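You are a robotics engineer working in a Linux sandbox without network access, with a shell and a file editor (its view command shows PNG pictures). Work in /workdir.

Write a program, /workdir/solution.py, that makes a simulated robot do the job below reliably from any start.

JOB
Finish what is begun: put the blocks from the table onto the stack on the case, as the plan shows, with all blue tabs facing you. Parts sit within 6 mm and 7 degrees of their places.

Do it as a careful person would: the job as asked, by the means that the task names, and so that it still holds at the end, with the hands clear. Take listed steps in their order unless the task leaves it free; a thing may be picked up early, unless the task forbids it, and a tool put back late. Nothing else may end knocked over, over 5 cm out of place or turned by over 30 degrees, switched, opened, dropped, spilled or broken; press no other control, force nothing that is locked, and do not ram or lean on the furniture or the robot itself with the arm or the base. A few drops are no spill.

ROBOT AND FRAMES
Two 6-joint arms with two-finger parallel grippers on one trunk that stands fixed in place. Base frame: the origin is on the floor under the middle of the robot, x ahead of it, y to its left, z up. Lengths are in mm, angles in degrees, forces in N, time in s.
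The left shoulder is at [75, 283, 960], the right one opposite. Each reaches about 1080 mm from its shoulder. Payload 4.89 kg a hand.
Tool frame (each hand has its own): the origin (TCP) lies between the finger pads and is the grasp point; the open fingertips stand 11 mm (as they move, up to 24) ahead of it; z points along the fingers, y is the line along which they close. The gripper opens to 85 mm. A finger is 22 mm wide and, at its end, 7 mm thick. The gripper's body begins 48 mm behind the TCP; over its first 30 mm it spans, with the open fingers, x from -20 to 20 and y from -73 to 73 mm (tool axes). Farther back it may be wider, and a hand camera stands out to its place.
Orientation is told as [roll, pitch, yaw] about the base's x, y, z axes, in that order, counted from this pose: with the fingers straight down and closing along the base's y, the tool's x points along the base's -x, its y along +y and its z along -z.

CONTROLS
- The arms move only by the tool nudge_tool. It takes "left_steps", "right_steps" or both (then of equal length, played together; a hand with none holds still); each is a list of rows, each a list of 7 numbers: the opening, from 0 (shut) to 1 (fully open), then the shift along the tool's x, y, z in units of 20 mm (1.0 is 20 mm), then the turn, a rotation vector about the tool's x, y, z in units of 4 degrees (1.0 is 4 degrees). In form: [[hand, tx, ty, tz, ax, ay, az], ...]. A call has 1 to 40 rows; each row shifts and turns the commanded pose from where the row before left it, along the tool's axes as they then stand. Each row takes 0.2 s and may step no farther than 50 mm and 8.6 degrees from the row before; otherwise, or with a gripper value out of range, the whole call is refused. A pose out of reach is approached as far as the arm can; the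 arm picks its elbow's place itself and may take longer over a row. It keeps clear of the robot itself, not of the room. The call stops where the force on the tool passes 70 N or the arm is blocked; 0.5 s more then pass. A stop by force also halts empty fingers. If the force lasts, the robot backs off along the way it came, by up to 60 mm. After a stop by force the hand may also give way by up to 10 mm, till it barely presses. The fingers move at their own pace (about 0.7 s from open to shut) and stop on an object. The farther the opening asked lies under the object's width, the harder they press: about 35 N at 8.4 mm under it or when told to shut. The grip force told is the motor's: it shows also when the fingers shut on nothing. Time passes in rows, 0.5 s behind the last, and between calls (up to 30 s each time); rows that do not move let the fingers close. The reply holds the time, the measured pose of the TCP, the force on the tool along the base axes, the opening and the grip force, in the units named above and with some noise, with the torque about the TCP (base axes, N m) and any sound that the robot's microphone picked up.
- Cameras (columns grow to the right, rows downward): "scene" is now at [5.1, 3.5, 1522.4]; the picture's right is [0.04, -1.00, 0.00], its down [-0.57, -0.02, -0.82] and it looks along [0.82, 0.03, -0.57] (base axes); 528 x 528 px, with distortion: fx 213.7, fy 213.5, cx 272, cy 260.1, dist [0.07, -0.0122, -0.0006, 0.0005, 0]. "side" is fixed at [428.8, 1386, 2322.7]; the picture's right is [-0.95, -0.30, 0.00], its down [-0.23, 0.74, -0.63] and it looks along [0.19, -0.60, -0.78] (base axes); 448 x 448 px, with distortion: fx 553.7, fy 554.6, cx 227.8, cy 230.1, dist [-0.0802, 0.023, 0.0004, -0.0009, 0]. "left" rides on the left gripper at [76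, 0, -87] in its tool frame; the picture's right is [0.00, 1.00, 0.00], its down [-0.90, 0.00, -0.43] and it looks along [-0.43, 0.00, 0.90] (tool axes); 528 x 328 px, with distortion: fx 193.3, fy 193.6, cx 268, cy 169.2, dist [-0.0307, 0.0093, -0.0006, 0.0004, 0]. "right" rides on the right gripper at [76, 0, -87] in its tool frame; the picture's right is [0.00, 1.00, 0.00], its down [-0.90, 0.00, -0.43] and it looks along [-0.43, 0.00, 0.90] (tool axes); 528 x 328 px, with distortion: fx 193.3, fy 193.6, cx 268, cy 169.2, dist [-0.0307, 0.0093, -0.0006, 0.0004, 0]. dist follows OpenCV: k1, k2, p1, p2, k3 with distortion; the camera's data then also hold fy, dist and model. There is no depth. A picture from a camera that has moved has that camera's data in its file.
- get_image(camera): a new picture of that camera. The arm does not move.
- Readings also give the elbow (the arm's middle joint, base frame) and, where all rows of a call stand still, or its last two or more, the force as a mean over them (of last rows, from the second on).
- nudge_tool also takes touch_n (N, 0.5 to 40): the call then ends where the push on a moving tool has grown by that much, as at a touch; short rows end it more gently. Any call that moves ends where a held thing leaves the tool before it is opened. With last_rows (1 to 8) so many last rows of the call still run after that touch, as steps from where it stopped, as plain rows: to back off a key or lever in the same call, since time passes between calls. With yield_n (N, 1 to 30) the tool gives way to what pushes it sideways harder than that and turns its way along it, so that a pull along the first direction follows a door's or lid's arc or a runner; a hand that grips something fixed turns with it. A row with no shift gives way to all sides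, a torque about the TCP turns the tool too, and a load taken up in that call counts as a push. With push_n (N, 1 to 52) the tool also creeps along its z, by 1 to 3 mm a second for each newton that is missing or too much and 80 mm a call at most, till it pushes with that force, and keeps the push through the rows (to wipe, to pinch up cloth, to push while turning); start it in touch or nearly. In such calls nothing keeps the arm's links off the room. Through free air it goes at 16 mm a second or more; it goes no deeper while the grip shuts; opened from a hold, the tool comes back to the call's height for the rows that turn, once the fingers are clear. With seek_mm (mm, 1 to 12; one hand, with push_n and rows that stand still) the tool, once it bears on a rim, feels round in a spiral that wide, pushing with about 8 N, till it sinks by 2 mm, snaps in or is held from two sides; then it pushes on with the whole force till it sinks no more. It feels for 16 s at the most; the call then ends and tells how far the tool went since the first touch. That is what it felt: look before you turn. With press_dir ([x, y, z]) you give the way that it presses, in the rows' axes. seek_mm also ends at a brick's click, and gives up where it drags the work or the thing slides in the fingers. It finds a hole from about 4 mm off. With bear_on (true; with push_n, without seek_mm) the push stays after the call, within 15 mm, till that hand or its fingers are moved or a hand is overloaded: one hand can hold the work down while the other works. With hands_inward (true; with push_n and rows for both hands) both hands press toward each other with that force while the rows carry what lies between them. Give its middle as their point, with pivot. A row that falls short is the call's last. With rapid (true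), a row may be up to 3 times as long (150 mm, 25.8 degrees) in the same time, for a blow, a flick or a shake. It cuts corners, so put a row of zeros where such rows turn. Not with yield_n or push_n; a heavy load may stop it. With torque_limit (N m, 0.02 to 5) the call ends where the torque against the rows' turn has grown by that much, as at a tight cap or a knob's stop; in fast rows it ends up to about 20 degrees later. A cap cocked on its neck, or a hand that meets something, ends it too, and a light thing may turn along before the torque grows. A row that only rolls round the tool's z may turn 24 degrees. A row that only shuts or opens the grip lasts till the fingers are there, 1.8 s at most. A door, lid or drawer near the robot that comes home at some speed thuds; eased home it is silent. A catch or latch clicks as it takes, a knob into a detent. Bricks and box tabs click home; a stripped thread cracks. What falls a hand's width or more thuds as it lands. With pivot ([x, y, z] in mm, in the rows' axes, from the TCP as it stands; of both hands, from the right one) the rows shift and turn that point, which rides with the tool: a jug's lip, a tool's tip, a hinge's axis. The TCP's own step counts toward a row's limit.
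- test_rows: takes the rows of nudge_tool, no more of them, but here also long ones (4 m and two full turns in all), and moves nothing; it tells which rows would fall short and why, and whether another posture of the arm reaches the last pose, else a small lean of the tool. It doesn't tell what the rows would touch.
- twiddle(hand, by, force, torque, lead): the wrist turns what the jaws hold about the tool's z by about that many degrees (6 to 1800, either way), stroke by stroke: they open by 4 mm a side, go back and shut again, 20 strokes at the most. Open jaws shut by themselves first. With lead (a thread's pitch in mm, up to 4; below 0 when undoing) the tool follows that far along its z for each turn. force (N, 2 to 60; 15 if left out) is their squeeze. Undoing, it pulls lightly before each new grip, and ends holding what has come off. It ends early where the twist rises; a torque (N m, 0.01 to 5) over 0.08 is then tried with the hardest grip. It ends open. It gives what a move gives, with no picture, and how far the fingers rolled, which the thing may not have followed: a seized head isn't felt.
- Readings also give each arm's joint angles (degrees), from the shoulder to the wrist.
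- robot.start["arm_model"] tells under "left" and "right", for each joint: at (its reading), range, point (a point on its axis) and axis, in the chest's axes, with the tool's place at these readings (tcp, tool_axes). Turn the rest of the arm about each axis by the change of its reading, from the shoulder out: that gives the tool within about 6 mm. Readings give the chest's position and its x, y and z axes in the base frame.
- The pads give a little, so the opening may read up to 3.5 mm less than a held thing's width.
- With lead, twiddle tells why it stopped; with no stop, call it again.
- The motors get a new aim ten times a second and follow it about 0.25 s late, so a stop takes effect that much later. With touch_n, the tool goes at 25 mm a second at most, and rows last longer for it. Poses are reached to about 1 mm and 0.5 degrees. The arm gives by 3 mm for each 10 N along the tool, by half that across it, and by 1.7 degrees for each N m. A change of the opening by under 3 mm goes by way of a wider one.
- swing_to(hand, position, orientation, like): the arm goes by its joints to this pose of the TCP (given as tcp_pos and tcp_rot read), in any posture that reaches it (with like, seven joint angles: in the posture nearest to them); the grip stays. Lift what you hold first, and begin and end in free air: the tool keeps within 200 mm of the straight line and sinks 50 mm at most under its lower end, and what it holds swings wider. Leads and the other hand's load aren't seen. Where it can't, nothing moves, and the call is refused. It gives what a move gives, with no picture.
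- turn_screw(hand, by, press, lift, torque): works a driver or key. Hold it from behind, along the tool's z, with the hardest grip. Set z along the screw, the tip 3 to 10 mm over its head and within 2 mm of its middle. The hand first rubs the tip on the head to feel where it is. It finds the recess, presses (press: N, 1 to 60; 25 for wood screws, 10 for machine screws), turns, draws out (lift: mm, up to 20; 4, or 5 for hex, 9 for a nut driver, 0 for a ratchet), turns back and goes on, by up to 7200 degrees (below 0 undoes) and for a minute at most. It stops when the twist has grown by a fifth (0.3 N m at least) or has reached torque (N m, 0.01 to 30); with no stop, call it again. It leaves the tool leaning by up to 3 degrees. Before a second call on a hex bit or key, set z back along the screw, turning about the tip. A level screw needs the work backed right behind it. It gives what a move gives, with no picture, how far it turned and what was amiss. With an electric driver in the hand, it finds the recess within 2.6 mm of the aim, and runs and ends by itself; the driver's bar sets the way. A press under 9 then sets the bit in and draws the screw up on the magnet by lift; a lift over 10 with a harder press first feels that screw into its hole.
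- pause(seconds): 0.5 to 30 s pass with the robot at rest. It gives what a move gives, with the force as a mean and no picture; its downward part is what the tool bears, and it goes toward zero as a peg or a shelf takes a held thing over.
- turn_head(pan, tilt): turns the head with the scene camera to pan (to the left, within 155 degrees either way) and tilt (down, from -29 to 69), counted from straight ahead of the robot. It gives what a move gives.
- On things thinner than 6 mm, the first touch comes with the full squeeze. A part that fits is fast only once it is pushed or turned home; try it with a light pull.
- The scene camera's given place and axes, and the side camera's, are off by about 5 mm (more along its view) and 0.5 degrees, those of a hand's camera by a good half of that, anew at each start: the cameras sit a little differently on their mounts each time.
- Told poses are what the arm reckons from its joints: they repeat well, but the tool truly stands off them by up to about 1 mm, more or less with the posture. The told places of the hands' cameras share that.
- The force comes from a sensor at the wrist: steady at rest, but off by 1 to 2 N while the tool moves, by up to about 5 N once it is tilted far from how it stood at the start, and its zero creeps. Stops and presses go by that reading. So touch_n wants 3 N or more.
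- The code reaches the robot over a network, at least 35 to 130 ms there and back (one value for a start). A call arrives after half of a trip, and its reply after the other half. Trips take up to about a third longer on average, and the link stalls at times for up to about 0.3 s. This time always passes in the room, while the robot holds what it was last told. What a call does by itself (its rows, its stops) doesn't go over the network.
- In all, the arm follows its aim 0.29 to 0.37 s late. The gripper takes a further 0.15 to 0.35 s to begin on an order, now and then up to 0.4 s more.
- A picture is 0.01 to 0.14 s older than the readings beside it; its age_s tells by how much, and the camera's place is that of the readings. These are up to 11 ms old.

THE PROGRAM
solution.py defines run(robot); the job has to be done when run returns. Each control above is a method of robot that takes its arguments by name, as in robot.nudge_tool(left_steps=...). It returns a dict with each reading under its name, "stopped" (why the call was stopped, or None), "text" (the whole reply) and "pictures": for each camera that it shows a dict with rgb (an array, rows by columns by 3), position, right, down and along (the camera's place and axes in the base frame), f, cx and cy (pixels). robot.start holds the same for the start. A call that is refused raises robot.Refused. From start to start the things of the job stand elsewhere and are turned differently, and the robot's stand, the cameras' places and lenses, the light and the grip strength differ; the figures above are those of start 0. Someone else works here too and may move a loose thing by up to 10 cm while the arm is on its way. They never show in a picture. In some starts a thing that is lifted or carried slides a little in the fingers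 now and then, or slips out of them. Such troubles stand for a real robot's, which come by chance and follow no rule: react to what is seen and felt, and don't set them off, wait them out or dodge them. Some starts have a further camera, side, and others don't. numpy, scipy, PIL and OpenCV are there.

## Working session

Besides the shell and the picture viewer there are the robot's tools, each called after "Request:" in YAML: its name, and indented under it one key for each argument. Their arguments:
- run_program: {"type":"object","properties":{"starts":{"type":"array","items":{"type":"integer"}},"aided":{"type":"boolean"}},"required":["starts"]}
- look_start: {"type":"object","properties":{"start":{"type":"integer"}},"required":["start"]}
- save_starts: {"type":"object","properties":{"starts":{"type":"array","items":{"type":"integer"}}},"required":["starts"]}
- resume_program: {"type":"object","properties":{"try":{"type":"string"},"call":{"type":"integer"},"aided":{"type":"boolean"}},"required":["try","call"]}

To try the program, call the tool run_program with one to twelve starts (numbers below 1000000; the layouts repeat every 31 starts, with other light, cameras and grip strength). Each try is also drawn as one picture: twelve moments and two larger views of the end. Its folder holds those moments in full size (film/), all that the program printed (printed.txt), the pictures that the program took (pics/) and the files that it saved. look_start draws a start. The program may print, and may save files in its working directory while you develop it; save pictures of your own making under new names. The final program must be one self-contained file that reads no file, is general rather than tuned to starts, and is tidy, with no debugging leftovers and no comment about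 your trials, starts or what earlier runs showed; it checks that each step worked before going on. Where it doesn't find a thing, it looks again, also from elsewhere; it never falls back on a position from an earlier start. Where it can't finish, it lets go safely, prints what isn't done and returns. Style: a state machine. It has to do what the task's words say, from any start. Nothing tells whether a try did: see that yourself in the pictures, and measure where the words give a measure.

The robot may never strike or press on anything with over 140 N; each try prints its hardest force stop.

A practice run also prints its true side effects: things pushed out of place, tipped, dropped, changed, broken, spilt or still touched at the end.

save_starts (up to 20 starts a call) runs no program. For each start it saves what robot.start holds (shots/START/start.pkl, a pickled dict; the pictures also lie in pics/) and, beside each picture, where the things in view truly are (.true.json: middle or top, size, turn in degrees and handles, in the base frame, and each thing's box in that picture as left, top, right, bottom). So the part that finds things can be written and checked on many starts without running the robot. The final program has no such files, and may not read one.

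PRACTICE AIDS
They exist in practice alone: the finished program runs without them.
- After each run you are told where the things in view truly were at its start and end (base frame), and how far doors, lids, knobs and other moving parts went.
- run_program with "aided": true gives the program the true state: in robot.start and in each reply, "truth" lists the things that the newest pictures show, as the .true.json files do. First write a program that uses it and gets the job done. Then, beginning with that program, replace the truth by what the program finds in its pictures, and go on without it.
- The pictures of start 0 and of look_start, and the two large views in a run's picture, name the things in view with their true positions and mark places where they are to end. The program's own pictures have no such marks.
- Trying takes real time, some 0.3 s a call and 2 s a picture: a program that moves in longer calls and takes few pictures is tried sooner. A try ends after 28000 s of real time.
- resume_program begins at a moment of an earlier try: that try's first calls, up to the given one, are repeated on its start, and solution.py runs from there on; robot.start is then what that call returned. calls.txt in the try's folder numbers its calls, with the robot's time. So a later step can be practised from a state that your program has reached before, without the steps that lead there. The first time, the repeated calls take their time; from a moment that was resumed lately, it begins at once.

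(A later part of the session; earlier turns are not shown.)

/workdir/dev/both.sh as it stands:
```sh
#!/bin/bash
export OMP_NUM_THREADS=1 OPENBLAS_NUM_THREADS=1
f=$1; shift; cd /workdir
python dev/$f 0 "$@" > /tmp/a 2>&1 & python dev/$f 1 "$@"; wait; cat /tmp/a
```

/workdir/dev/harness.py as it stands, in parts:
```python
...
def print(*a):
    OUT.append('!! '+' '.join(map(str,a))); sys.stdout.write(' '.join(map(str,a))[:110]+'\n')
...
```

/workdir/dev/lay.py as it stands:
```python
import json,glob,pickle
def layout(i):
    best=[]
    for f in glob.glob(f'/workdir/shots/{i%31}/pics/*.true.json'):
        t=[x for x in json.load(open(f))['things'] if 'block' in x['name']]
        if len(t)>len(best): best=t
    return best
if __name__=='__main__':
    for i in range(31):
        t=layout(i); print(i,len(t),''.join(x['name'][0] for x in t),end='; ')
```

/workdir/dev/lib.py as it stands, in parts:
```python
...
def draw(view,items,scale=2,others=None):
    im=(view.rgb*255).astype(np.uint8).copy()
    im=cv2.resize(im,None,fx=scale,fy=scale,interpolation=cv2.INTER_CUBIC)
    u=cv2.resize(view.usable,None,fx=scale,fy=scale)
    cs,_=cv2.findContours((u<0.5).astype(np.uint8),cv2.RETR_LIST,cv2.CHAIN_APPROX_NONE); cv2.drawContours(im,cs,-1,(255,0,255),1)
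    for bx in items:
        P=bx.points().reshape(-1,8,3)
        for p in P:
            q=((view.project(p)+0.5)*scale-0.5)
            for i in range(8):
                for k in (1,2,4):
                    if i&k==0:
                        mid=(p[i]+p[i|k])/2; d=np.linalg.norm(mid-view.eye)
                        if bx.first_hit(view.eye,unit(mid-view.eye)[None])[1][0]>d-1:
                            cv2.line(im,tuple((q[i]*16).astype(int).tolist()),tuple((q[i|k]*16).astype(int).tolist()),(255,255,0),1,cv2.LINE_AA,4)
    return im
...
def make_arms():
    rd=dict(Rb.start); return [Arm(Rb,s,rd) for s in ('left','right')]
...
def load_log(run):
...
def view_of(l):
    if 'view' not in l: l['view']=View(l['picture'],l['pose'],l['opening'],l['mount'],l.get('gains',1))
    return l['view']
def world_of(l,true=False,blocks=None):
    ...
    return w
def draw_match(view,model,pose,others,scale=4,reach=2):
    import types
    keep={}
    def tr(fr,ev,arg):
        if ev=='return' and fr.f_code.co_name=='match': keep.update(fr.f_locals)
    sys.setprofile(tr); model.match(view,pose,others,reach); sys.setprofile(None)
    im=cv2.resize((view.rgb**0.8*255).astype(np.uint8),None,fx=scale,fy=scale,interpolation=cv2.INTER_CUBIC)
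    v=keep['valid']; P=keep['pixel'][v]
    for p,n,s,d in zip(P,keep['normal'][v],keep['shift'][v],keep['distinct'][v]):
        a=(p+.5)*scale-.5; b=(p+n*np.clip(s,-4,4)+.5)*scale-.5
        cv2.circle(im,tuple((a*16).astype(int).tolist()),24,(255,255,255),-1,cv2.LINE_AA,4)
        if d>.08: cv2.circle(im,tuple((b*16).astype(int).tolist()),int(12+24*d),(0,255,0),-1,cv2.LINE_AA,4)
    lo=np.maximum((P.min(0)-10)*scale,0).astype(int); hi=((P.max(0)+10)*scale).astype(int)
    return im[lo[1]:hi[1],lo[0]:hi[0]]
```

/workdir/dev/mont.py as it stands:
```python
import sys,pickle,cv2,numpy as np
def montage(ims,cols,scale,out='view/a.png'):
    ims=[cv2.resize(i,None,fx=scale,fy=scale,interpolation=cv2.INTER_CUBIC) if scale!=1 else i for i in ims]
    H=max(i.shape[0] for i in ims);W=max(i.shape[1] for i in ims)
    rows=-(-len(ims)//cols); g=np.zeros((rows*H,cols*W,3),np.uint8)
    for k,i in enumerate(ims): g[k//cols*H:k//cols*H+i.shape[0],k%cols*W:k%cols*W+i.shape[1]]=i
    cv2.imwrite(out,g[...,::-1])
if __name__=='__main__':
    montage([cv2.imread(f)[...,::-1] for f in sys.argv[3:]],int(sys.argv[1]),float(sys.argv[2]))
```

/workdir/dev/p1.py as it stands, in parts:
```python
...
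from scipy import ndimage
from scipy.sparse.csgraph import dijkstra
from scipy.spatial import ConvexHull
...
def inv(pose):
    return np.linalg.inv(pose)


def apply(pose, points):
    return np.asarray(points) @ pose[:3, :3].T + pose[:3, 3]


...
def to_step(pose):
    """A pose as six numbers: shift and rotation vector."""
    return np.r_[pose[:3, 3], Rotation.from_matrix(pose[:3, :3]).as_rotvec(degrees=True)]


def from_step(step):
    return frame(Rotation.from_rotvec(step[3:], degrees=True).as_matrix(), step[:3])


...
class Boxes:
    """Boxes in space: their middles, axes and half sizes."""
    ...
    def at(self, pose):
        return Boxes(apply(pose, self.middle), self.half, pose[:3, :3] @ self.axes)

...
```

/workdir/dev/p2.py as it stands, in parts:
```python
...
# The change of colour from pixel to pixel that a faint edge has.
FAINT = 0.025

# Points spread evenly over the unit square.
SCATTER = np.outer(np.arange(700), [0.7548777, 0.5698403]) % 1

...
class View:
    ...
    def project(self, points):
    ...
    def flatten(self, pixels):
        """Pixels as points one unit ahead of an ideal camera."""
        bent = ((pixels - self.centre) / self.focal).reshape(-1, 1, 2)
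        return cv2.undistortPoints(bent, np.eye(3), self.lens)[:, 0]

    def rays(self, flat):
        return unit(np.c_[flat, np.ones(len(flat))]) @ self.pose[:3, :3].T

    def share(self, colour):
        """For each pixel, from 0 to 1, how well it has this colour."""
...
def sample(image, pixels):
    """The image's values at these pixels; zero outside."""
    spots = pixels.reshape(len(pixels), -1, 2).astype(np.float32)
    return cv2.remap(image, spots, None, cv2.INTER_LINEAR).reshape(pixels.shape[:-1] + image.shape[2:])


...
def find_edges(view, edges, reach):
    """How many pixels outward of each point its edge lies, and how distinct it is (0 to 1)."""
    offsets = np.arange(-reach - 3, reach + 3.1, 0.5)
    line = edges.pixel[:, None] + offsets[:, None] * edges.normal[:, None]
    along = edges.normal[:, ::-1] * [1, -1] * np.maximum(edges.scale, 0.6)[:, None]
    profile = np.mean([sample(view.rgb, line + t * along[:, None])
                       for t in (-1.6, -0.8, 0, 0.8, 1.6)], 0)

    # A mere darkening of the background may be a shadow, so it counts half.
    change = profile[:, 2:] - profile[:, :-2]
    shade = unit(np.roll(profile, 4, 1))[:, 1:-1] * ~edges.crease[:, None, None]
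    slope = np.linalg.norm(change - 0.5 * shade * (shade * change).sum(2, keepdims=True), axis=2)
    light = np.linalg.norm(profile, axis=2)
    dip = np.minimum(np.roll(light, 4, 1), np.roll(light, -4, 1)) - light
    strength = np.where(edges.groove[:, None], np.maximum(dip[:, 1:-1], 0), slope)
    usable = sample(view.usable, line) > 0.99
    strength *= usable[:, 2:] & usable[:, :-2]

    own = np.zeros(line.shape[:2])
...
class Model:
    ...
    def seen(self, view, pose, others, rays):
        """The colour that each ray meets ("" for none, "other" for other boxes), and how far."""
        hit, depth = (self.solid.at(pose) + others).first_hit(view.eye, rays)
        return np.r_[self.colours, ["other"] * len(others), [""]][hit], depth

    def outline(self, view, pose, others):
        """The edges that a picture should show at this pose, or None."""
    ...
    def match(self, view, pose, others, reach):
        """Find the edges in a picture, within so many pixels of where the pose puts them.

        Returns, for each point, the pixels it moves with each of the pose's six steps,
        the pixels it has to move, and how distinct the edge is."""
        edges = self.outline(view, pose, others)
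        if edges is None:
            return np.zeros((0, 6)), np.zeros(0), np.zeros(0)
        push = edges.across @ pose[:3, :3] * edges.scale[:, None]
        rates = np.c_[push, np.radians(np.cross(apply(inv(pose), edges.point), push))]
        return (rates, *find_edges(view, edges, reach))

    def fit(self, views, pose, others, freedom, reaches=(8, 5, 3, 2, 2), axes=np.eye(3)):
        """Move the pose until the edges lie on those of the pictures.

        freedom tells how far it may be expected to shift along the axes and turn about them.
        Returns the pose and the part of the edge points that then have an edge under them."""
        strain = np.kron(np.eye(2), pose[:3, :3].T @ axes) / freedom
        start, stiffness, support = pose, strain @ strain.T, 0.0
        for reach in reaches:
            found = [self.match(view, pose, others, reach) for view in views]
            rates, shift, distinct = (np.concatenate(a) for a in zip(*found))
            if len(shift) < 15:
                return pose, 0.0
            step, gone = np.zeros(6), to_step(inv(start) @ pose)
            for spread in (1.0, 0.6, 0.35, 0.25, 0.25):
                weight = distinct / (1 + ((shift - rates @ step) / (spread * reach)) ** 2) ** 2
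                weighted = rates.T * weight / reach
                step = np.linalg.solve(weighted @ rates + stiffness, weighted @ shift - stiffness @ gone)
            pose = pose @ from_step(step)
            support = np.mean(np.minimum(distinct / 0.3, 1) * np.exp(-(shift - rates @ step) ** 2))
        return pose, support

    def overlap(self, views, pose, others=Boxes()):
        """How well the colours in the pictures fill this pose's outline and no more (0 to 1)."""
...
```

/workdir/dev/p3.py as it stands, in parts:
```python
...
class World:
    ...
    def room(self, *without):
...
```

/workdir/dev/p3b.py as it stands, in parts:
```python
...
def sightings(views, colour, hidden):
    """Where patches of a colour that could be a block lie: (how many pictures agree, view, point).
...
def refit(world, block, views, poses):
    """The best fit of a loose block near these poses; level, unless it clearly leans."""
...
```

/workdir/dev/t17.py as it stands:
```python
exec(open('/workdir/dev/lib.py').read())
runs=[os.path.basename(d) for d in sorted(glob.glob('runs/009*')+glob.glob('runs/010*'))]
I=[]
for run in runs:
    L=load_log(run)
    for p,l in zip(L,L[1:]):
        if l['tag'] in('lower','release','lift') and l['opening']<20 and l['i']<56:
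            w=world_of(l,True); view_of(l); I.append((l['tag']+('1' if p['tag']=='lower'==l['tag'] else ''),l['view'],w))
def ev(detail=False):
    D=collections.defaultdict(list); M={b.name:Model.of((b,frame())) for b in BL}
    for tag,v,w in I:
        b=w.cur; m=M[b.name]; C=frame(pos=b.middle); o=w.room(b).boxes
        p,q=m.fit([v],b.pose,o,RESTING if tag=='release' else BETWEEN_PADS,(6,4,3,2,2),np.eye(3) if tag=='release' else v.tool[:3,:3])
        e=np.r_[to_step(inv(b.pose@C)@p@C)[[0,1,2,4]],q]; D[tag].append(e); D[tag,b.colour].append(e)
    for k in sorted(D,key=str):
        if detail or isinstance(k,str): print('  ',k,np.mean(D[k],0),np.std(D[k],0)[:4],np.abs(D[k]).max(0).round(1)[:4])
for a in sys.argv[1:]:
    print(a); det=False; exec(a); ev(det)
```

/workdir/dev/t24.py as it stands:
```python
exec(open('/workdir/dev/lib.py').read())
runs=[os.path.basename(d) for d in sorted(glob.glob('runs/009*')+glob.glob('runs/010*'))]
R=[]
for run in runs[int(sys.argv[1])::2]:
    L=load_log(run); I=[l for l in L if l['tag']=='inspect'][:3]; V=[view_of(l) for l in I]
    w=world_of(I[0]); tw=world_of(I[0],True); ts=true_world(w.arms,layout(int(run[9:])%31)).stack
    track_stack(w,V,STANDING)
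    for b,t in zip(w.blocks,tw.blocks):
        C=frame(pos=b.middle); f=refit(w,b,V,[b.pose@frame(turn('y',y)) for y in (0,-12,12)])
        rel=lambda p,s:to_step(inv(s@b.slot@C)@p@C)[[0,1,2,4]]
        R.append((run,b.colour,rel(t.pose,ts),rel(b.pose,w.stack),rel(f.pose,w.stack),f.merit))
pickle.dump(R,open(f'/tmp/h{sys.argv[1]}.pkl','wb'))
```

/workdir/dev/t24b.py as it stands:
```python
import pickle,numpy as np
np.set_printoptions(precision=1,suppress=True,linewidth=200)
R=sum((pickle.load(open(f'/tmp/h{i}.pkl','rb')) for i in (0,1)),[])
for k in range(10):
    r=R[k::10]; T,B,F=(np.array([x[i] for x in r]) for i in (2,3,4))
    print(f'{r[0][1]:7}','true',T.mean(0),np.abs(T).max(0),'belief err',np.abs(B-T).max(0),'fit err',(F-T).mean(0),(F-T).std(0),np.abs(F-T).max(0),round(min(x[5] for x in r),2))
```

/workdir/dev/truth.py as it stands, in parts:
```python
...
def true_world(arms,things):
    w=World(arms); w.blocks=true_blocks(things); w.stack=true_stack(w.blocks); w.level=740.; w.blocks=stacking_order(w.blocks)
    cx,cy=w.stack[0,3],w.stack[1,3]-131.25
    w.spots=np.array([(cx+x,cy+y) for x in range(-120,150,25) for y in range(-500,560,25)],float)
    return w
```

```bash
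cd /workdir && awk '/^approach.*red/{f=1} f' runs/011_start114/out.txt | tail -75 | grep -v nudge | cut -c1-170 | head -70; grep -v "pic [0-9]*$\|check\|track" runs/011_start117/out.txt | head -50 | cut -c1-170
```

```text
    pic 79 truth-belief [-0.5 -0.   0.1] -90.0 0
    hold (([ 0.4, -0.1,  1.4,  0. , -0. , -0. ]), (0.79)) (([ 0.7,  0. ,  0.5, -0. , -1.3, -0. ]), (0.8))
carry t=738.1 orange right 18.0
lower t=746.1 orange right 18.0
    pic 80 truth-belief [1.9 0.7 0.7] -91.0 90
    hold (([ 0.1,  0.1,  0.2, -0. , -0. , -0. ]), (0.79)) (([ 0.5,  0.1, -1.2, -0. , -1.6, -0. ]), (0.81))
    track [ 0.9 -1.1 -0.3 -0.  -0.  -0. ] 0.66
    pic 81 truth-belief [0.8 0.6 0.4] -89.0 90
    hold (([-0. ,  0. ,  0.1, -0. ,  0. , -0. ]), (0.74)) (([-0.2,  0.1,  0.7, -0. ,  0.9,  0. ]), (0.76))
    track [ 0.1  1.1  0.9 -0.   0.  -0. ] 0.64
seat t=760.9 orange right 18.0
release t=777.7 orange right 18.0
    pic 82 truth-belief [ 1.1 -0.2  0.4] -90.0 90
    track [ 0.3  0.1 -0.4 -0.   0.   0. ] 0.66
    check orange [ 0.6 -0.  -0.7  0.  -0.9 -0. ] 0.78
choose t=782.2 orange right 18.0
inspect t=782.2 
    pic 83
    pic 84
    pic 85
    track [-0.5  0.3  0.2 -0.   0.3  0. ] 0.64
    check green [-0.4  1.9  1.9  0.   0.2  0. ] 0.79
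    check purple [ 0.8  1.1  1.4  0.  -0.1  0. ] 0.73
    check red [ 0.2  0.5  0.3 -0.   0.3 -0. ] 0.73
    check blue [-1.   2.7  3.2 -0.   0.8 -0. ] 0.6
    check white [-0.1  0.4  0.5 -0.  -0.3  0.1] 0.77
    check yellow [ 0.1  0.4  1.7 -0.   1.4  0. ] 0.73
    check pink [ 0.9 -0.4 -0.2 -0.  -0.3  0.1] 0.72
    check teal [-1.   0.8  0.7 -0.   0.5  0.1] 0.66
    check red [ 0.2  0.   0.9  0.  -1.4  0. ] 0.74
    check orange [-0.1 -0.5 -0.9  0.  -0.3  0. ] 0.75
choose t=799.5 
approach t=799.5 blue left 18.0
    pic 86 truth-belief [ 3.6 -0.5 -1.9] -90.0 90
    track [ 0.3 -0.2 -0.3 -0.  -0.   0. ] 0.64
    check blue [ 1.7 -1.8 -0.6 -0.  -3.3 -0. ] 0.7
take t=810.5 blue left 18.0
straighten t=817.6 blue left 18.0
    pic 87 truth-belief [ 2.4 -0.6 -0.8] -90.0 88
    hold (([ 0.3,  0.3, -1.2, -0. , -0. , -0. ]), (0.73)) (([ 1.2,  0.3, -1. , -0. , -2.1, -0. ]), (0.78))
    track [-0.1  0.9  0.7  0.   0.  -0. ] 0.53
seat t=823.9 blue left 18.0
release t=837.3 blue left 18.0
    pic 88 truth-belief [ 1.1  0.2 -0.2] -89.0 90
    track [ 0.1 -1.  -0.9  0.   0.   0. ] 0.55
    check blue [ 0.3  0.1  1.   0.  -0.8  0. ] 0.69
choose t=842.2 blue left 18.0
inspect t=842.2 
    pic 89
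    pic 90
    pic 91
    track [-0.2  0.4  0.8 -0.   0.1  0. ] 0.62
    check green [-0.7  1.5  1.7  0.  -0.   0. ] 0.73
    check purple [ 0.5  0.9  1.1  0.  -0.1  0. ] 0.73
    check red [ 0.2  0.5  0.5 -0.   0.2 -0. ] 0.73
    check blue [-0.1 -0.7 -1.4  0.   1.   0. ] 0.61
    check white [-0.2  0.5  0.5 -0.  -0.5  0.1] 0.77
    check yellow [ 0.1  0.1  1.1  0.   0.7 -0. ] 0.74
    check pink [ 0.5 -0.9 -0.6 -0.  -0.7 -0.1] 0.71
    check teal [-1.2  0.4  0.9 -0.   0.9  0.1] 0.66
    check red [-0.2 -0.4 -4.7  0.   0.1 -0. ] 0.71
    check orange [-0.6 -0.6 -2.3  0.  -0.4  0. ] 0.75
finish t=852.5 
!! The stack stands as the plan shows.
survey t=0.0 
    find blue 60 0.64
    find white 60 0.63
    find yellow 60 0.63
    find pink 60 0.63
    find teal 60 0.72
    find red 60 0.66
    find orange 60 0.38
    find orange 60 0.38
    find orange 60 0.4
choose t=40.4 
approach t=40.4 orange right 62.0
    pic 10 truth-belief [ 2.2 32.   3.6] -91.0 0
    sight orange [ 6.1  1.1  5.8  0.4 -0.1 -0.5] 0.39
!! approach: the orange block of column 2, row 5 is not where it was
recover t=75.0 orange right 62.0
survey t=78.7 
    find blue 1 0.68
    find white 1 0.57
    find white 60 0.57
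    find white 60 0.57
    find white 60 0.57
    find yellow 1 0.69
    find pink 1 0.74
    find teal 1 0.65
    find red 1 0.69
    find orange 0 0.38
    find orange 0 0.38
    find orange 0 0.38
!! search: not found: the orange block of column 2, row 5
recover t=114.2 
survey t=114.2 
    find blue 1 0.61
    find white 1 0.58
    find yellow 1 0.57
    find yellow 60 0.57
    find yellow 60 0.57
    find yellow 60 0.57
    find pink 1 0.63
    find teal 1 0.67
    find red 1 0.66
    find orange 60 0.59
choose t=176.2 
approach t=176.2 orange right 62.0
    pic 29 truth-belief [1.4 0.5 1.7] -91.0 0
    sight orange [-1.9  0.5  0.3 -0.  -0.   1.5] 0.74
take t=211.0 orange right 62.0
lift t=218.9 orange right 62.0
    pic 30 truth-belief [ 0.2 -1.3  1.4] -92.0 0
    hold (([0.4, 0. , 1.1, 0. , 0. , 0. ]), (0.69)) (([ 0.1, -0.1,  1.3,  0. ,  0.4, -0. ]), (0.69))
```

```bash
cd /workdir && python - <<'EOF'
s=open('dev/lib.py').read()
a=s.index('def draw_match')
s=s[:a]+'''def draw_match(view,model,pose,others,scale=4,reach=2,size=None):
    e=model.outline(view,pose,others); sh,di=find_edges(view,e,reach)
    im=cv2.resize((np.clip(view.rgb,0,1)**0.7*255).astype(np.uint8),None,fx=scale,fy=scale,interpolation=cv2.INTER_CUBIC)
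    for p,n,s,d in zip(e.pixel,e.normal,sh,di):
        a=(p+.5)*scale-.5; b=(p+n*np.clip(s,-4,4)+.5)*scale-.5
        cv2.circle(im,tuple((a*16).astype(int).tolist()),24,(255,255,255),-1,cv2.LINE_AA,4)
        if d>.08: cv2.circle(im,tuple((b*16).astype(int).tolist()),int(12+24*d),(0,255,0),-1,cv2.LINE_AA,4)
    P=e.pixel; lo=np.maximum((P.min(0)-10)*scale,0).astype(int); hi=((P.max(0)+10)*scale).astype(int)
    return im[lo[1]:hi[1],lo[0]:hi[0]]
def show(ims,cols=3,name='a'):
    h=max(i.shape[0] for i in ims); w=max(i.shape[1] for i in ims)
    ims=[np.pad(i,((0,h-i.shape[0]),(0,w-i.shape[1]),(0,0))) for i in ims]; ims+=[ims[0]*0]*(-len(ims)%cols)
    cv2.imwrite(f'/workdir/view/{name}.png',np.vstack([np.hstack(ims[i:i+cols]) for i in range(0,len(ims),cols)])[...,::-1])
'''
s=s.replace("im=(view.rgb*255).astype(np.uint8).copy()","im=(np.clip(view.rgb,0,1)*255).astype(np.uint8).copy()")
open('dev/lib.py','w').write(s)
exec(s)
L=load_log('011_start114'); ims=[]
for i in (83,84,85,86):
    w=world_of(L[i],True); b=w.blocks[3]; ims.append(draw_match(view_of(L[i]),b.model,b.pose,w.room(b).boxes,6 if i<86 else 3,3))
show(ims,2)
EOF
```

```text
(no output)
```

View /workdir/view/a.png

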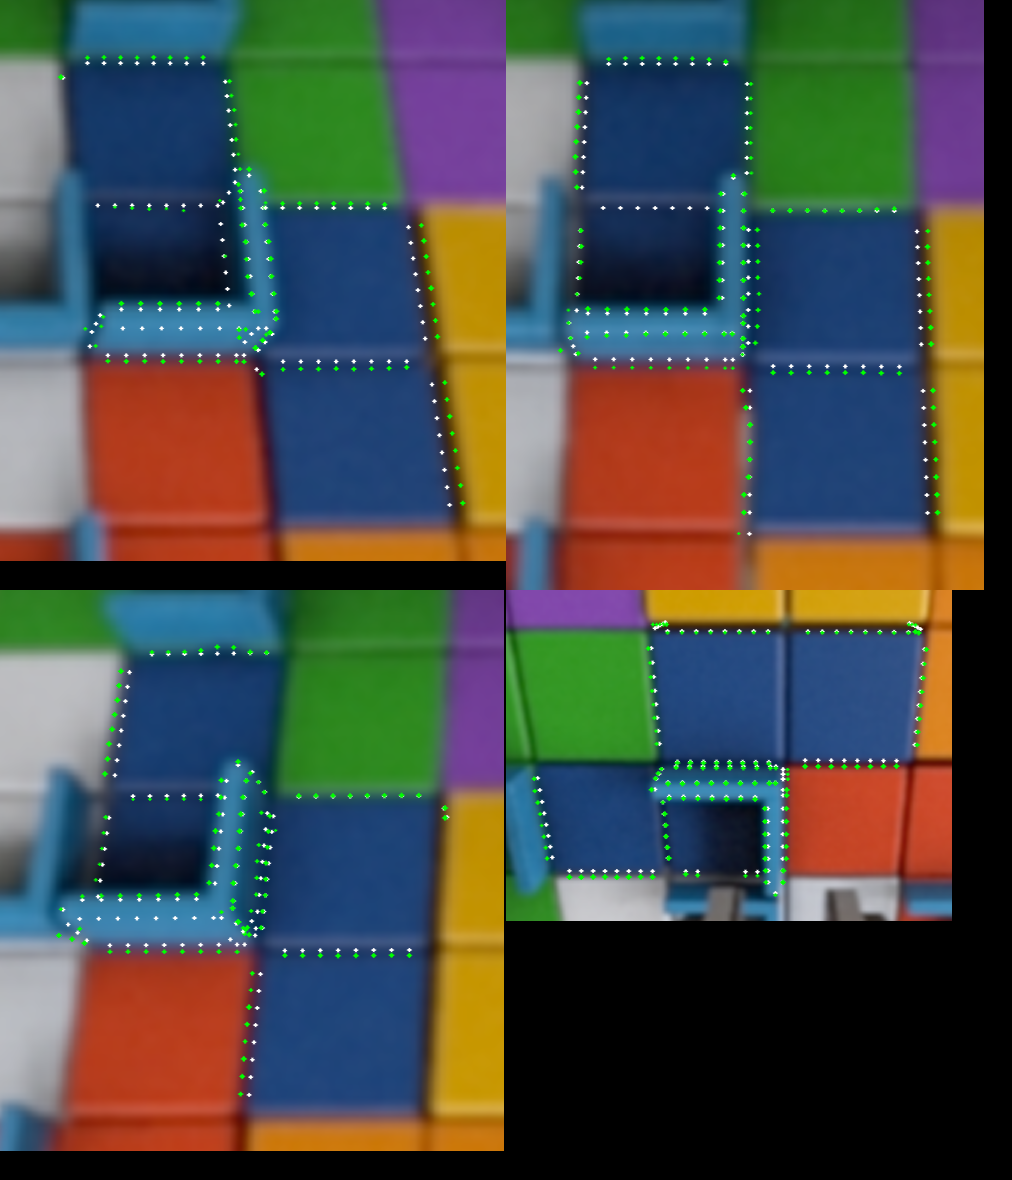

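```bash
cd /workdir/dev && python - <<'EOF'
s=open('p2.py').read()
s=s.replace('''        Returns, for each point, the pixels it moves with each of the pose's six steps,
        the pixels it has to move, and how distinct the edge is."""''','''        Returns, for each point, the pixels it moves with each of the pose's six steps and
        with a swelling of the outline, the pixels it has to move, and how distinct it is."""''')
s=s.replace('np.zeros((0, 6)), np.zeros(0)','np.zeros((0, 7)), np.zeros(0)')
s=s.replace("edges.point), push))]","edges.point), push)), SW(edges)]")
s=s.replace('''        start, stiffness, support = pose, strain @ strain.T, 0.0''','''        start, stiffness, support = pose, block_diag(strain @ strain.T, KSW), 0.0''')
s=s.replace("np.zeros(6), to_step(inv(start) @ pose)","np.zeros(7), np.r_[to_step(inv(start) @ pose), 0]").replace("pose @ from_step(step)","pose @ from_step(step[:6])")
s=s.replace("FAINT = 0.025\n","FAINT = 0.025\nKSW=1\nSW=lambda e:~e.crease&(e.tint!='tab')\n")
open('p2.py','w').write(s)
s=open('p1.py').read()
s=s.replace("from scipy.sparse","from scipy.linalg import block_diag\nfrom scipy.sparse")
open('p1.py','w').write(s)
EOF
cd ..; sed -i 's/^R=\[\]/R=[]; exec(sys.argv[2] if len(sys.argv)>2 else "")/' dev/t24.py
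python dev/t17.py "KSW=1e6" "KSW=1" "KSW=5" "KSW=1;SW=lambda e:~e.crease"; for o in "KSW=1" "SW=lambda e:~e.crease"; do dev/both.sh t24.py "$o"; python dev/t24b.py | cut -c1-8,88-; done
```

```text
KSW=1e6
   lift [ 0.03 -0.02  0.19 -0.03  0.77] [0.54 0.33 0.76 0.61] [1.4 1.  2.3 1.4]
   lower [-0.3   0.07  0.5  -0.06  0.74] [0.6  0.3  0.86 0.65] [1.6 1.  3.  1.6]
   lower1 [-0.28  0.08  0.59 -0.03  0.71] [0.68 0.3  0.84 0.74] [2.4 0.7 3.1 3.1]
   release [-0.35 -0.26  0.52 -0.19  0.74] [0.89 0.63 1.42 0.94] [2.5 2.1 4.  4.2]
KSW=1
   lift [ 0.04  0.    0.61 -0.07  0.79] [0.56 0.32 0.87 0.63] [1.5 0.9 2.4 1.8]
   lower [-0.24  0.08  0.66 -0.14  0.75] [0.64 0.3  0.95 0.54] [1.7 1.  3.  1.3]
   lower1 [-0.23  0.08  0.72 -0.09  0.71] [0.7  0.3  0.87 0.73] [2.7 0.7 3.4 3.3]
   release [-0.25 -0.29  0.56 -0.25  0.76] [0.89 0.62 1.3  0.9 ] [3.3 2.  3.3 3.7]
KSW=5
   lift [ 0.03 -0.01  0.35 -0.05  0.78] [0.53 0.33 0.78 0.6 ] [1.5 0.9 2.2 1.5]
   lower [-0.28  0.08  0.56 -0.09  0.75] [0.6  0.3  0.87 0.61] [1.6 1.  3.  1.5]
   lower1 [-0.27  0.08  0.63 -0.05  0.71] [0.68 0.3  0.85 0.75] [2.5 0.7 3.1 3.1]
   release [-0.33 -0.26  0.56 -0.19  0.75] [0.94 0.63 1.44 0.96] [3.3 2.  3.8 3.8]
KSW=1;SW=lambda e:~e.crease
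   lift [ 0.07 -0.    0.54 -0.07  0.79] [0.57 0.33 0.89 0.58] [1.5 0.9 2.3 1.8]
   lower [-0.23  0.07  0.68 -0.15  0.75] [0.64 0.3  0.94 0.54] [1.7 1.  3.  1.2]
   lower1 [-0.23  0.08  0.77 -0.08  0.72] [0.71 0.29 0.87 0.71] [2.6 0.7 3.1 3.3]
   release [-0.18 -0.31  0.13 -0.28  0.75] [0.85 0.59 1.3  0.94] [2.1 2.1 3.2 3.3]
green   rr [-0.7  1.3  1.3  0.3] [0.7 0.5 0.6 0.3] [2.6 1.8 1.9 0.9] 0.69
purple  rr [-0.3  0.4  0.9 -0.3] [0.7 0.6 0.5 0.3] [2.1 1.2 1.7 0.7] 0.66
red     rr [-0.6  0.   0.1  0.3] [0.8 0.8 0.7 0.4] [2.6 1.4 1.4 1. ] 0.68
blue    rr [-1.   1.1  0.8  0.7] [0.7 0.4 0.4 0.9] [2.1 1.8 1.4 2.2] 0.61
white   rr [-0.6 -0.4  0.2 -0. ] [0.8 0.4 0.5 0.3] [2.5 1.2 1.1 0.6] 0.72
yellow  rr [-1.  -0.6  0.1  1.6] [0.9 0.4 0.6 1.2] [2.9 1.3 1.  4.4] 0.71
pink    rr [-0.6 -1.2  0.2  0.1] [1.2 0.9 0.9 1.5] [4.2 3.  2.2 2.8] 0.65
teal    rr [-0.9  0.2 -0.1  0.9] [0.9 0.7 0.7 0.5] [2.8 1.3 1.9 1.8] 0.62
red     rr [-0.2 -0.1  0.6 -0.6] [0.9 0.4 0.4 1. ] [2.4 0.9 1.5 2.5] 0.68
orange  rr [-1.  -0.8  0.2 -0.3] [1.1 0.5 0.5 0.4] [3.5 1.7 1.1 0.9] 0.7
green   rr [-0.7  1.1  1.1  0.2] [0.7 0.4 0.6 0.3] [2.7 1.6 1.8 0.7] 0.71
purple  rr [-0.3  0.3  0.7 -0.2] [0.7 0.6 0.6 0.2] [2.1 1.1 1.4 0.5] 0.67
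red     rr [-0.6  0.1  0.1  0.3] [0.8 0.8 0.7 0.4] [2.7 1.3 1.4 1. ] 0.68
blue    rr [-1.2  0.7  0.6  0.9] [0.9 0.4 0.7 0.4] [3.5 1.5 1.7 1.6] 0.59
white   rr [-0.6 -0.4  0.6  0. ] [0.7 0.5 0.7 0.3] [2.4 1.3 1.9 0.6] 0.72
yellow  rr [-0.7 -0.5  0.6  1.2] [0.8 0.4 0.6 1. ] [2.8 1.2 1.4 3.2] 0.7
pink    rr [-0.5 -1.1  0.7 -0.3] [0.8 0.8 0.6 0.7] [2.5 2.4 1.7 1.6] 0.67
teal    rr [-0.9  0.3 -0.3  0.8] [0.9 0.6 0.7 0.4] [3.1 1.3 2.  1.4] 0.62
red     rr [-0.2 -0.   0.8 -0.6] [0.9 0.4 0.5 1. ] [2.4 0.9 1.7 2.4] 0.68
orange  rr [-1.  -0.8  0.2 -0.4] [1.1 0.5 0.5 0.4] [3.5 1.6 1.1 1.2] 0.7
```

```bash
cd /workdir/dev && python - <<'EOF'
s=open('p2.py').read()
s=s.replace("KSW=1\nSW=lambda e:~e.crease&(e.tint!='tab')\n","\n# By so many pixels an outline may seem swollen, through blur or dark gaps around it.\nSWELLING = 0.8\n")
s=s.replace("SW(edges)","~edges.crease").replace("KSW)","SWELLING ** -2)")
open('p2.py','w').write(s)
EOF
cd ..; python - <<'EOF'
exec(open('/workdir/dev/lib.py').read())
L=load_log('011_start117'); ims=[]
w=world_of(L[10]); b=w.blocks[-1]
for i in (3,5,8,9,10,19,20,27,28):
    ims.append(draw(view_of(L[i]),[b.solid.at(b.pose)],1))
show(ims,3)
EOF
```

```text
(no output)
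```

View /workdir/view/a.png

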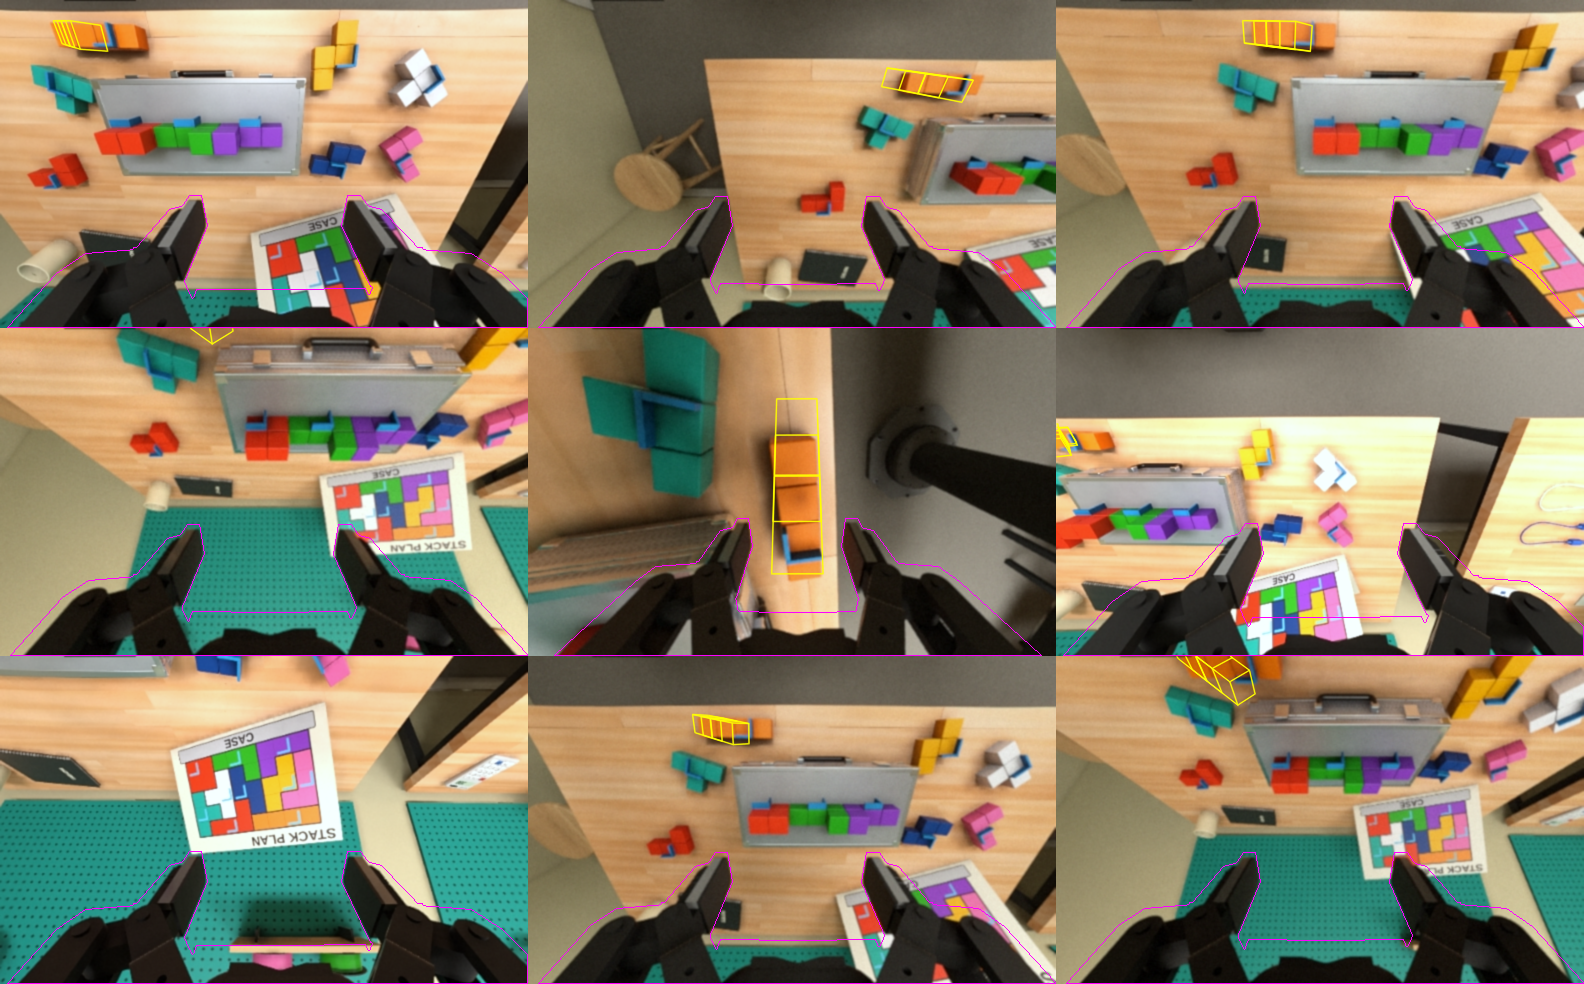

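```bash
cd /workdir; python - <<'EOF'
exec(open('/workdir/dev/lib.py').read())
L=load_log('011_start117'); ims=[]
w=world_of(L[10]); b=w.blocks[-1]
for i in (3,5,8,19):
    v=view_of(L[i]); ims+=[(np.clip(v.rgb,0,1)*255).astype(np.uint8),(np.dstack([v.share('orange'),v.share('yellow'),v.share('tab')])*255).astype(np.uint8),(np.dstack([v.hsv[...,1]]*3)*255).astype(np.uint8)]
show(ims,3)
V=[view_of(l) for l in L[:10]]
for s in sightings(V,'orange',w.room(b).boxes): print(s[0],V.index(s[1]),s[2])
t=true_world(w.arms,layout(117%31)).blocks[-1]; print(refit(w,b,V,[t.pose]).merit,b.model.overlap(V,t.pose),[round(b.model.overlap([v],t.pose),2) for v in V])
for i in (3,5,8): print(sample(V[i].hsv,V[i].project(apply(t.pose,b.cubes+[0,0,18]))),sample(V[i].hsv,V[i].project(apply(t.pose,np.array([[-100,0,-18.],[0,-26,-18]])))))
EOF
```

```text
3.0 3 [ 633.53 -215.71  772.12]
3.0 5 [ 633.79 -217.97  768.42]
2.891564 8 [ 629.92 -219.67  750.5 ]
2.720344 3 [ 630.27 -161.71  710.89]
1.2248877 5 [ 663.64  842.82 -345.96]
0.65315104 8 [ 526.95 -144.   -108.57]
0.5978014376297588 0.6281318163021637 [np.float64(0.0), np.float64(0.0), np.float64(0.0), np.float64(0.68), np.float64(0.0), np.float64(0.56), np.float64(0.0), np.float64(0.0), np.float64(0.54), np.float64(0.0)]
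[[30.06  0.83  0.97]
 [26.91  0.84  0.89]
 [29.66  0.87  0.97]
 [29.95  0.87  0.97]] [[33.37  0.28  0.97]
 [25.51  0.52  0.91]]
[[28.05  0.79  0.93]
 [26.34  0.83  0.87]
 [27.97  0.77  0.95]
 [28.38  0.77  0.94]] [[31.14  0.36  0.91]
 [27.49  0.43  0.85]]
[[26.88  0.71  0.97]
 [24.68  0.76  0.87]
 [27.48  0.75  0.97]
 [27.8   0.81  0.95]] [[31.75  0.28  0.96]
 [25.05  0.65  0.9 ]]
```

View /workdir/view/a.png

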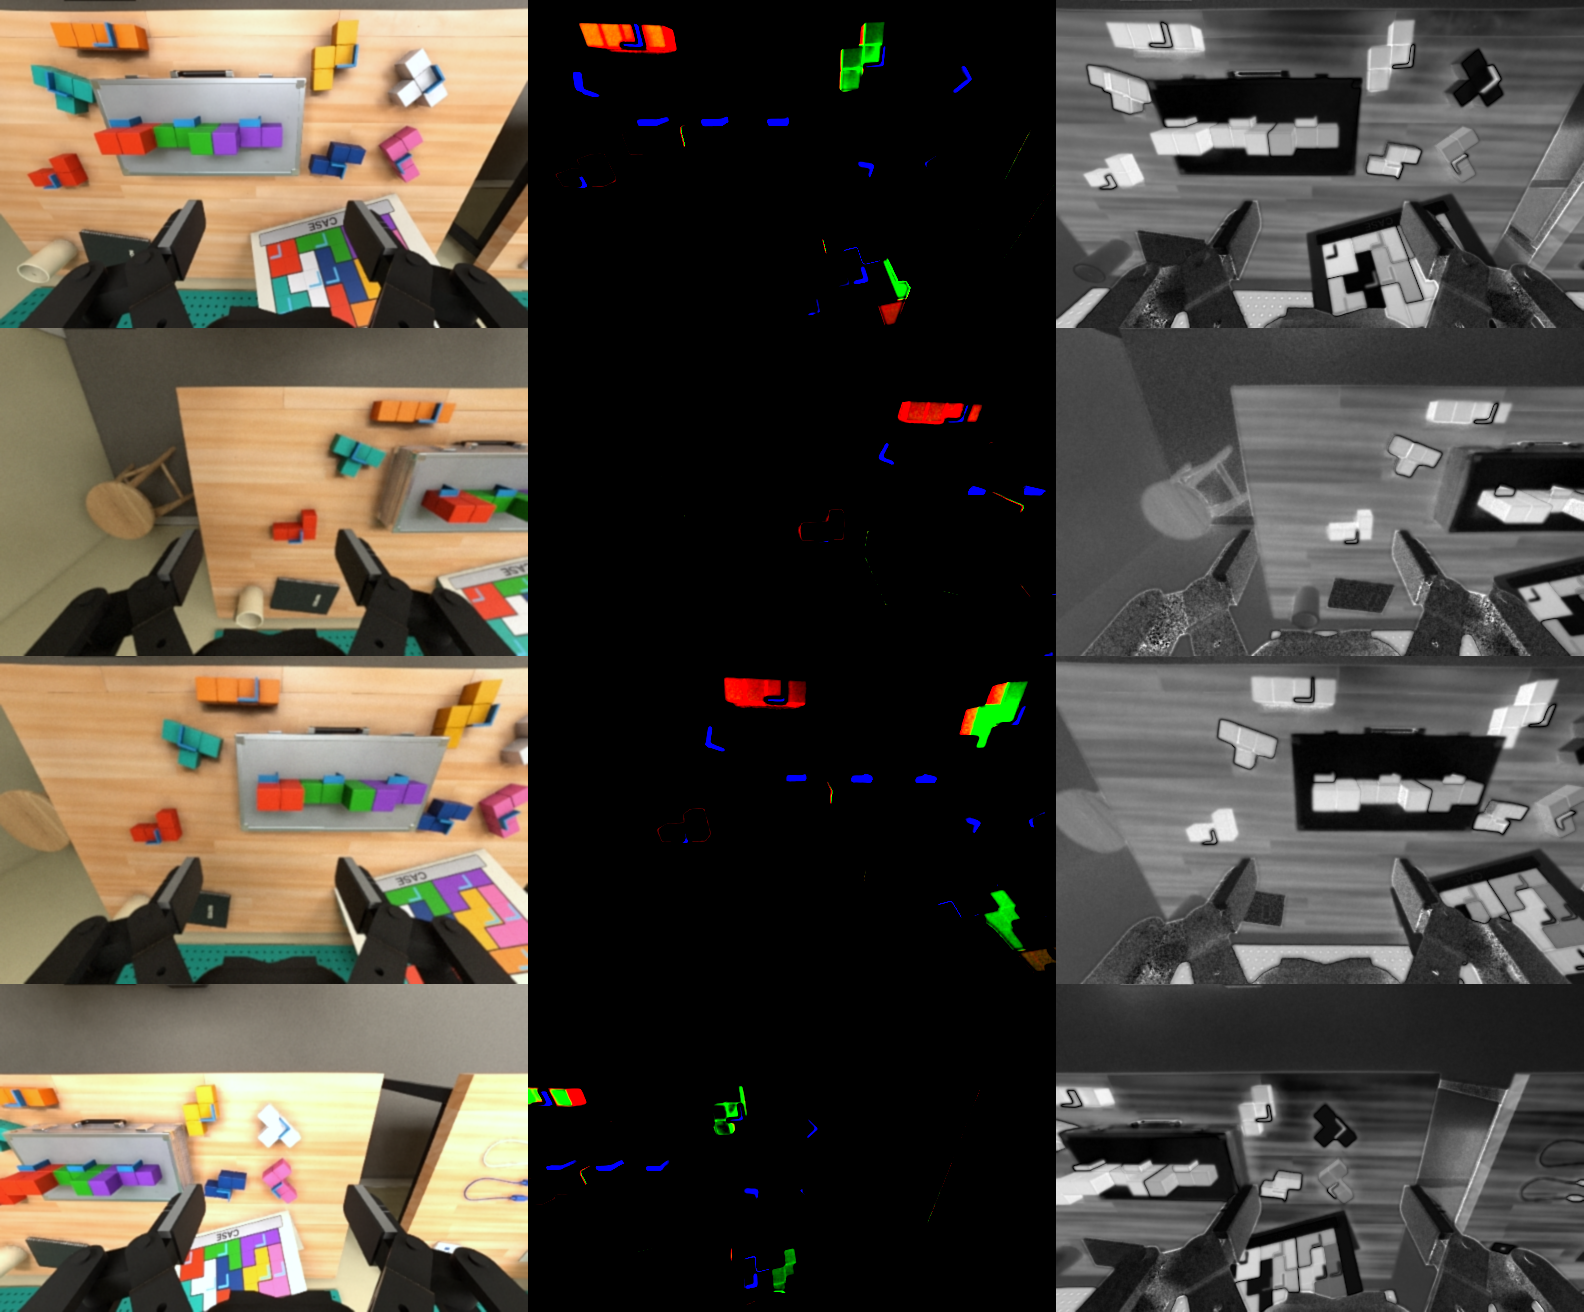

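```bash
cd /workdir; cat > dev/t25.py <<'EOF'
exec(open('/workdir/dev/lib.py').read())
runs=[os.path.basename(d) for d in sorted(glob.glob('runs/009*')+glob.glob('runs/01*'))]
D=collections.defaultdict(list); rng=np.random.default_rng(0)
for run in runs[int(sys.argv[1])::2]:
    L=load_log(run); tw=true_world(make_arms(),layout(int(run[9:])%31)); tw.board=Boxes(*L[10]['board'])
    for l in L:
        if l['i']<10: w=tw; bs=w.blocks
        elif l['tag'] in('approach','lift','lower') and l['i']<50 and l['i']%2: w=world_of(l,True); bs=[w.cur]
        else: continue
        v=view_of(l)
        for b in bs:
            c=v.project(apply(b.pose,b.corners)); lo,hi=c.min(0),c.max(0)
            p=lo+(hi-lo)*rng.uniform(-.15,1.15,(150,2)); p=p[sample(v.usable,p)>.99]
            if not len(p): continue
            o=w.room(b).boxes
            S=np.array([b.model.seen(v,b.pose,o,v.rays(v.flatten(p+d)))[0] for d in [(0,0),(2.5,0),(-2.5,0),(0,2.5),(0,-2.5)]]); ok=(S==S[0]).all(0)
            h=sample(v.hsv,p)
            for k in set(S[0]): D[k or 'wood'].append(h[ok&(S[0]==k)])
        del l['view']
pickle.dump({k:np.concatenate(v) for k,v in D.items()},open(f'/tmp/c{sys.argv[1]}.pkl','wb'))
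EOF
dev/both.sh t25.py; python - <<'EOF'
import pickle,numpy as np,cv2
A,B=(pickle.load(open(f'/tmp/c{i}.pkl','rb')) for i in (0,1)); D={k:np.r_[A[k],B[k]] for k in A}
np.set_printoptions(precision=2,suppress=True,linewidth=200)
for k,v in D.items(): print(f'{k:7}',len(v),*np.percentile(v,[1,5,50,95,99],axis=0).T)
im=np.full((600,1800,3),255,np.uint8); col=dict(wood=(120,120,120),orange=(255,90,0),yellow=(0,170,0),red=(200,0,120),white=(0,0,255))
for k in col:
    for h,s,v in D[k][::max(1,len(D[k])//9000)]:
        im[int(np.clip(599-s*590,0,599)),int(np.clip(v*540,0,599))]=col[k]
        if h<60 and k!='white':
            im[int(np.clip(599-s*590,0,599)),600+int(h*10)]=col[k]
            if k!='wood': im[int(np.clip(599-v*540,0,599)),1200+int(h*10)]=col[k]
im=cv2.erode(im,np.ones((2,2)))
for s in np.arange(0,1.01,.1): im[int(599-s*590),:1200:4]=0
for x in range(600,1800,100): im[::4,x]=0
for x in np.arange(0,1.01,.2): im[::4,int(x*540)]=0
cv2.imwrite('view/a.png',im[...,::-1])
EOF
```

```text
other   40323 [  6.18   8.38 115.65 275.55 344.47] [0.01 0.01 0.13 0.92 0.98] [0.15 0.29 0.5  0.77 0.9 ]
green   3887 [108.57 112.62 115.05 119.33 127.71] [0.62 0.69 0.82 0.9  0.96] [0.15 0.21 0.48 0.66 0.73]
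tab     1936 [ 43.12 198.7  204.82 220.25 260.67] [0.23 0.41 0.77 0.92 0.96] [0.02 0.12 0.45 0.74 0.83]
purple  4006 [264.16 269.63 273.54 276.28 277.67] [0.54 0.6  0.67 0.74 0.78] [0.21 0.32 0.6  0.78 0.86]
wood    75489 [ 24.04  25.68  28.42 159.87 171.87] [0.22 0.35 0.48 0.62 0.74] [0.22 0.41 0.74 0.94 1.  ]
red     10506 [ 4.4   6.19  8.61 10.53 13.83] [0.73 0.81 0.91 0.95 0.97] [0.25 0.38 0.67 0.89 0.97]
blue    5722 [212.26 217.38 219.55 237.98 274.78] [0.22 0.4  0.78 0.87 0.9 ] [0.08 0.15 0.37 0.49 0.58]
white   4757 [  9.83  17.17  53.32 297.45 343.27] [0.   0.01 0.03 0.29 0.39] [0.22 0.36 0.7  0.96 1.02]
yellow  6080 [26.6  29.49 39.09 42.13 45.9 ] [0.38 0.76 0.94 0.99 1.  ] [0.18 0.34 0.75 0.96 1.  ]
pink    5439 [ 26.17 318.94 334.55 350.53 355.72] [0.38 0.48 0.57 0.69 0.73] [0.22 0.33 0.68 0.9  0.97]
teal    4959 [124.37 154.84 171.09 174.06 175.68] [0.35 0.53 0.79 0.87 0.9 ] [0.13 0.21 0.44 0.6  0.65]
orange  3970 [18.72 20.89 26.11 28.87 29.86] [0.71 0.79 0.93 0.98 0.99] [0.31 0.43 0.79 0.97 1.02]
```

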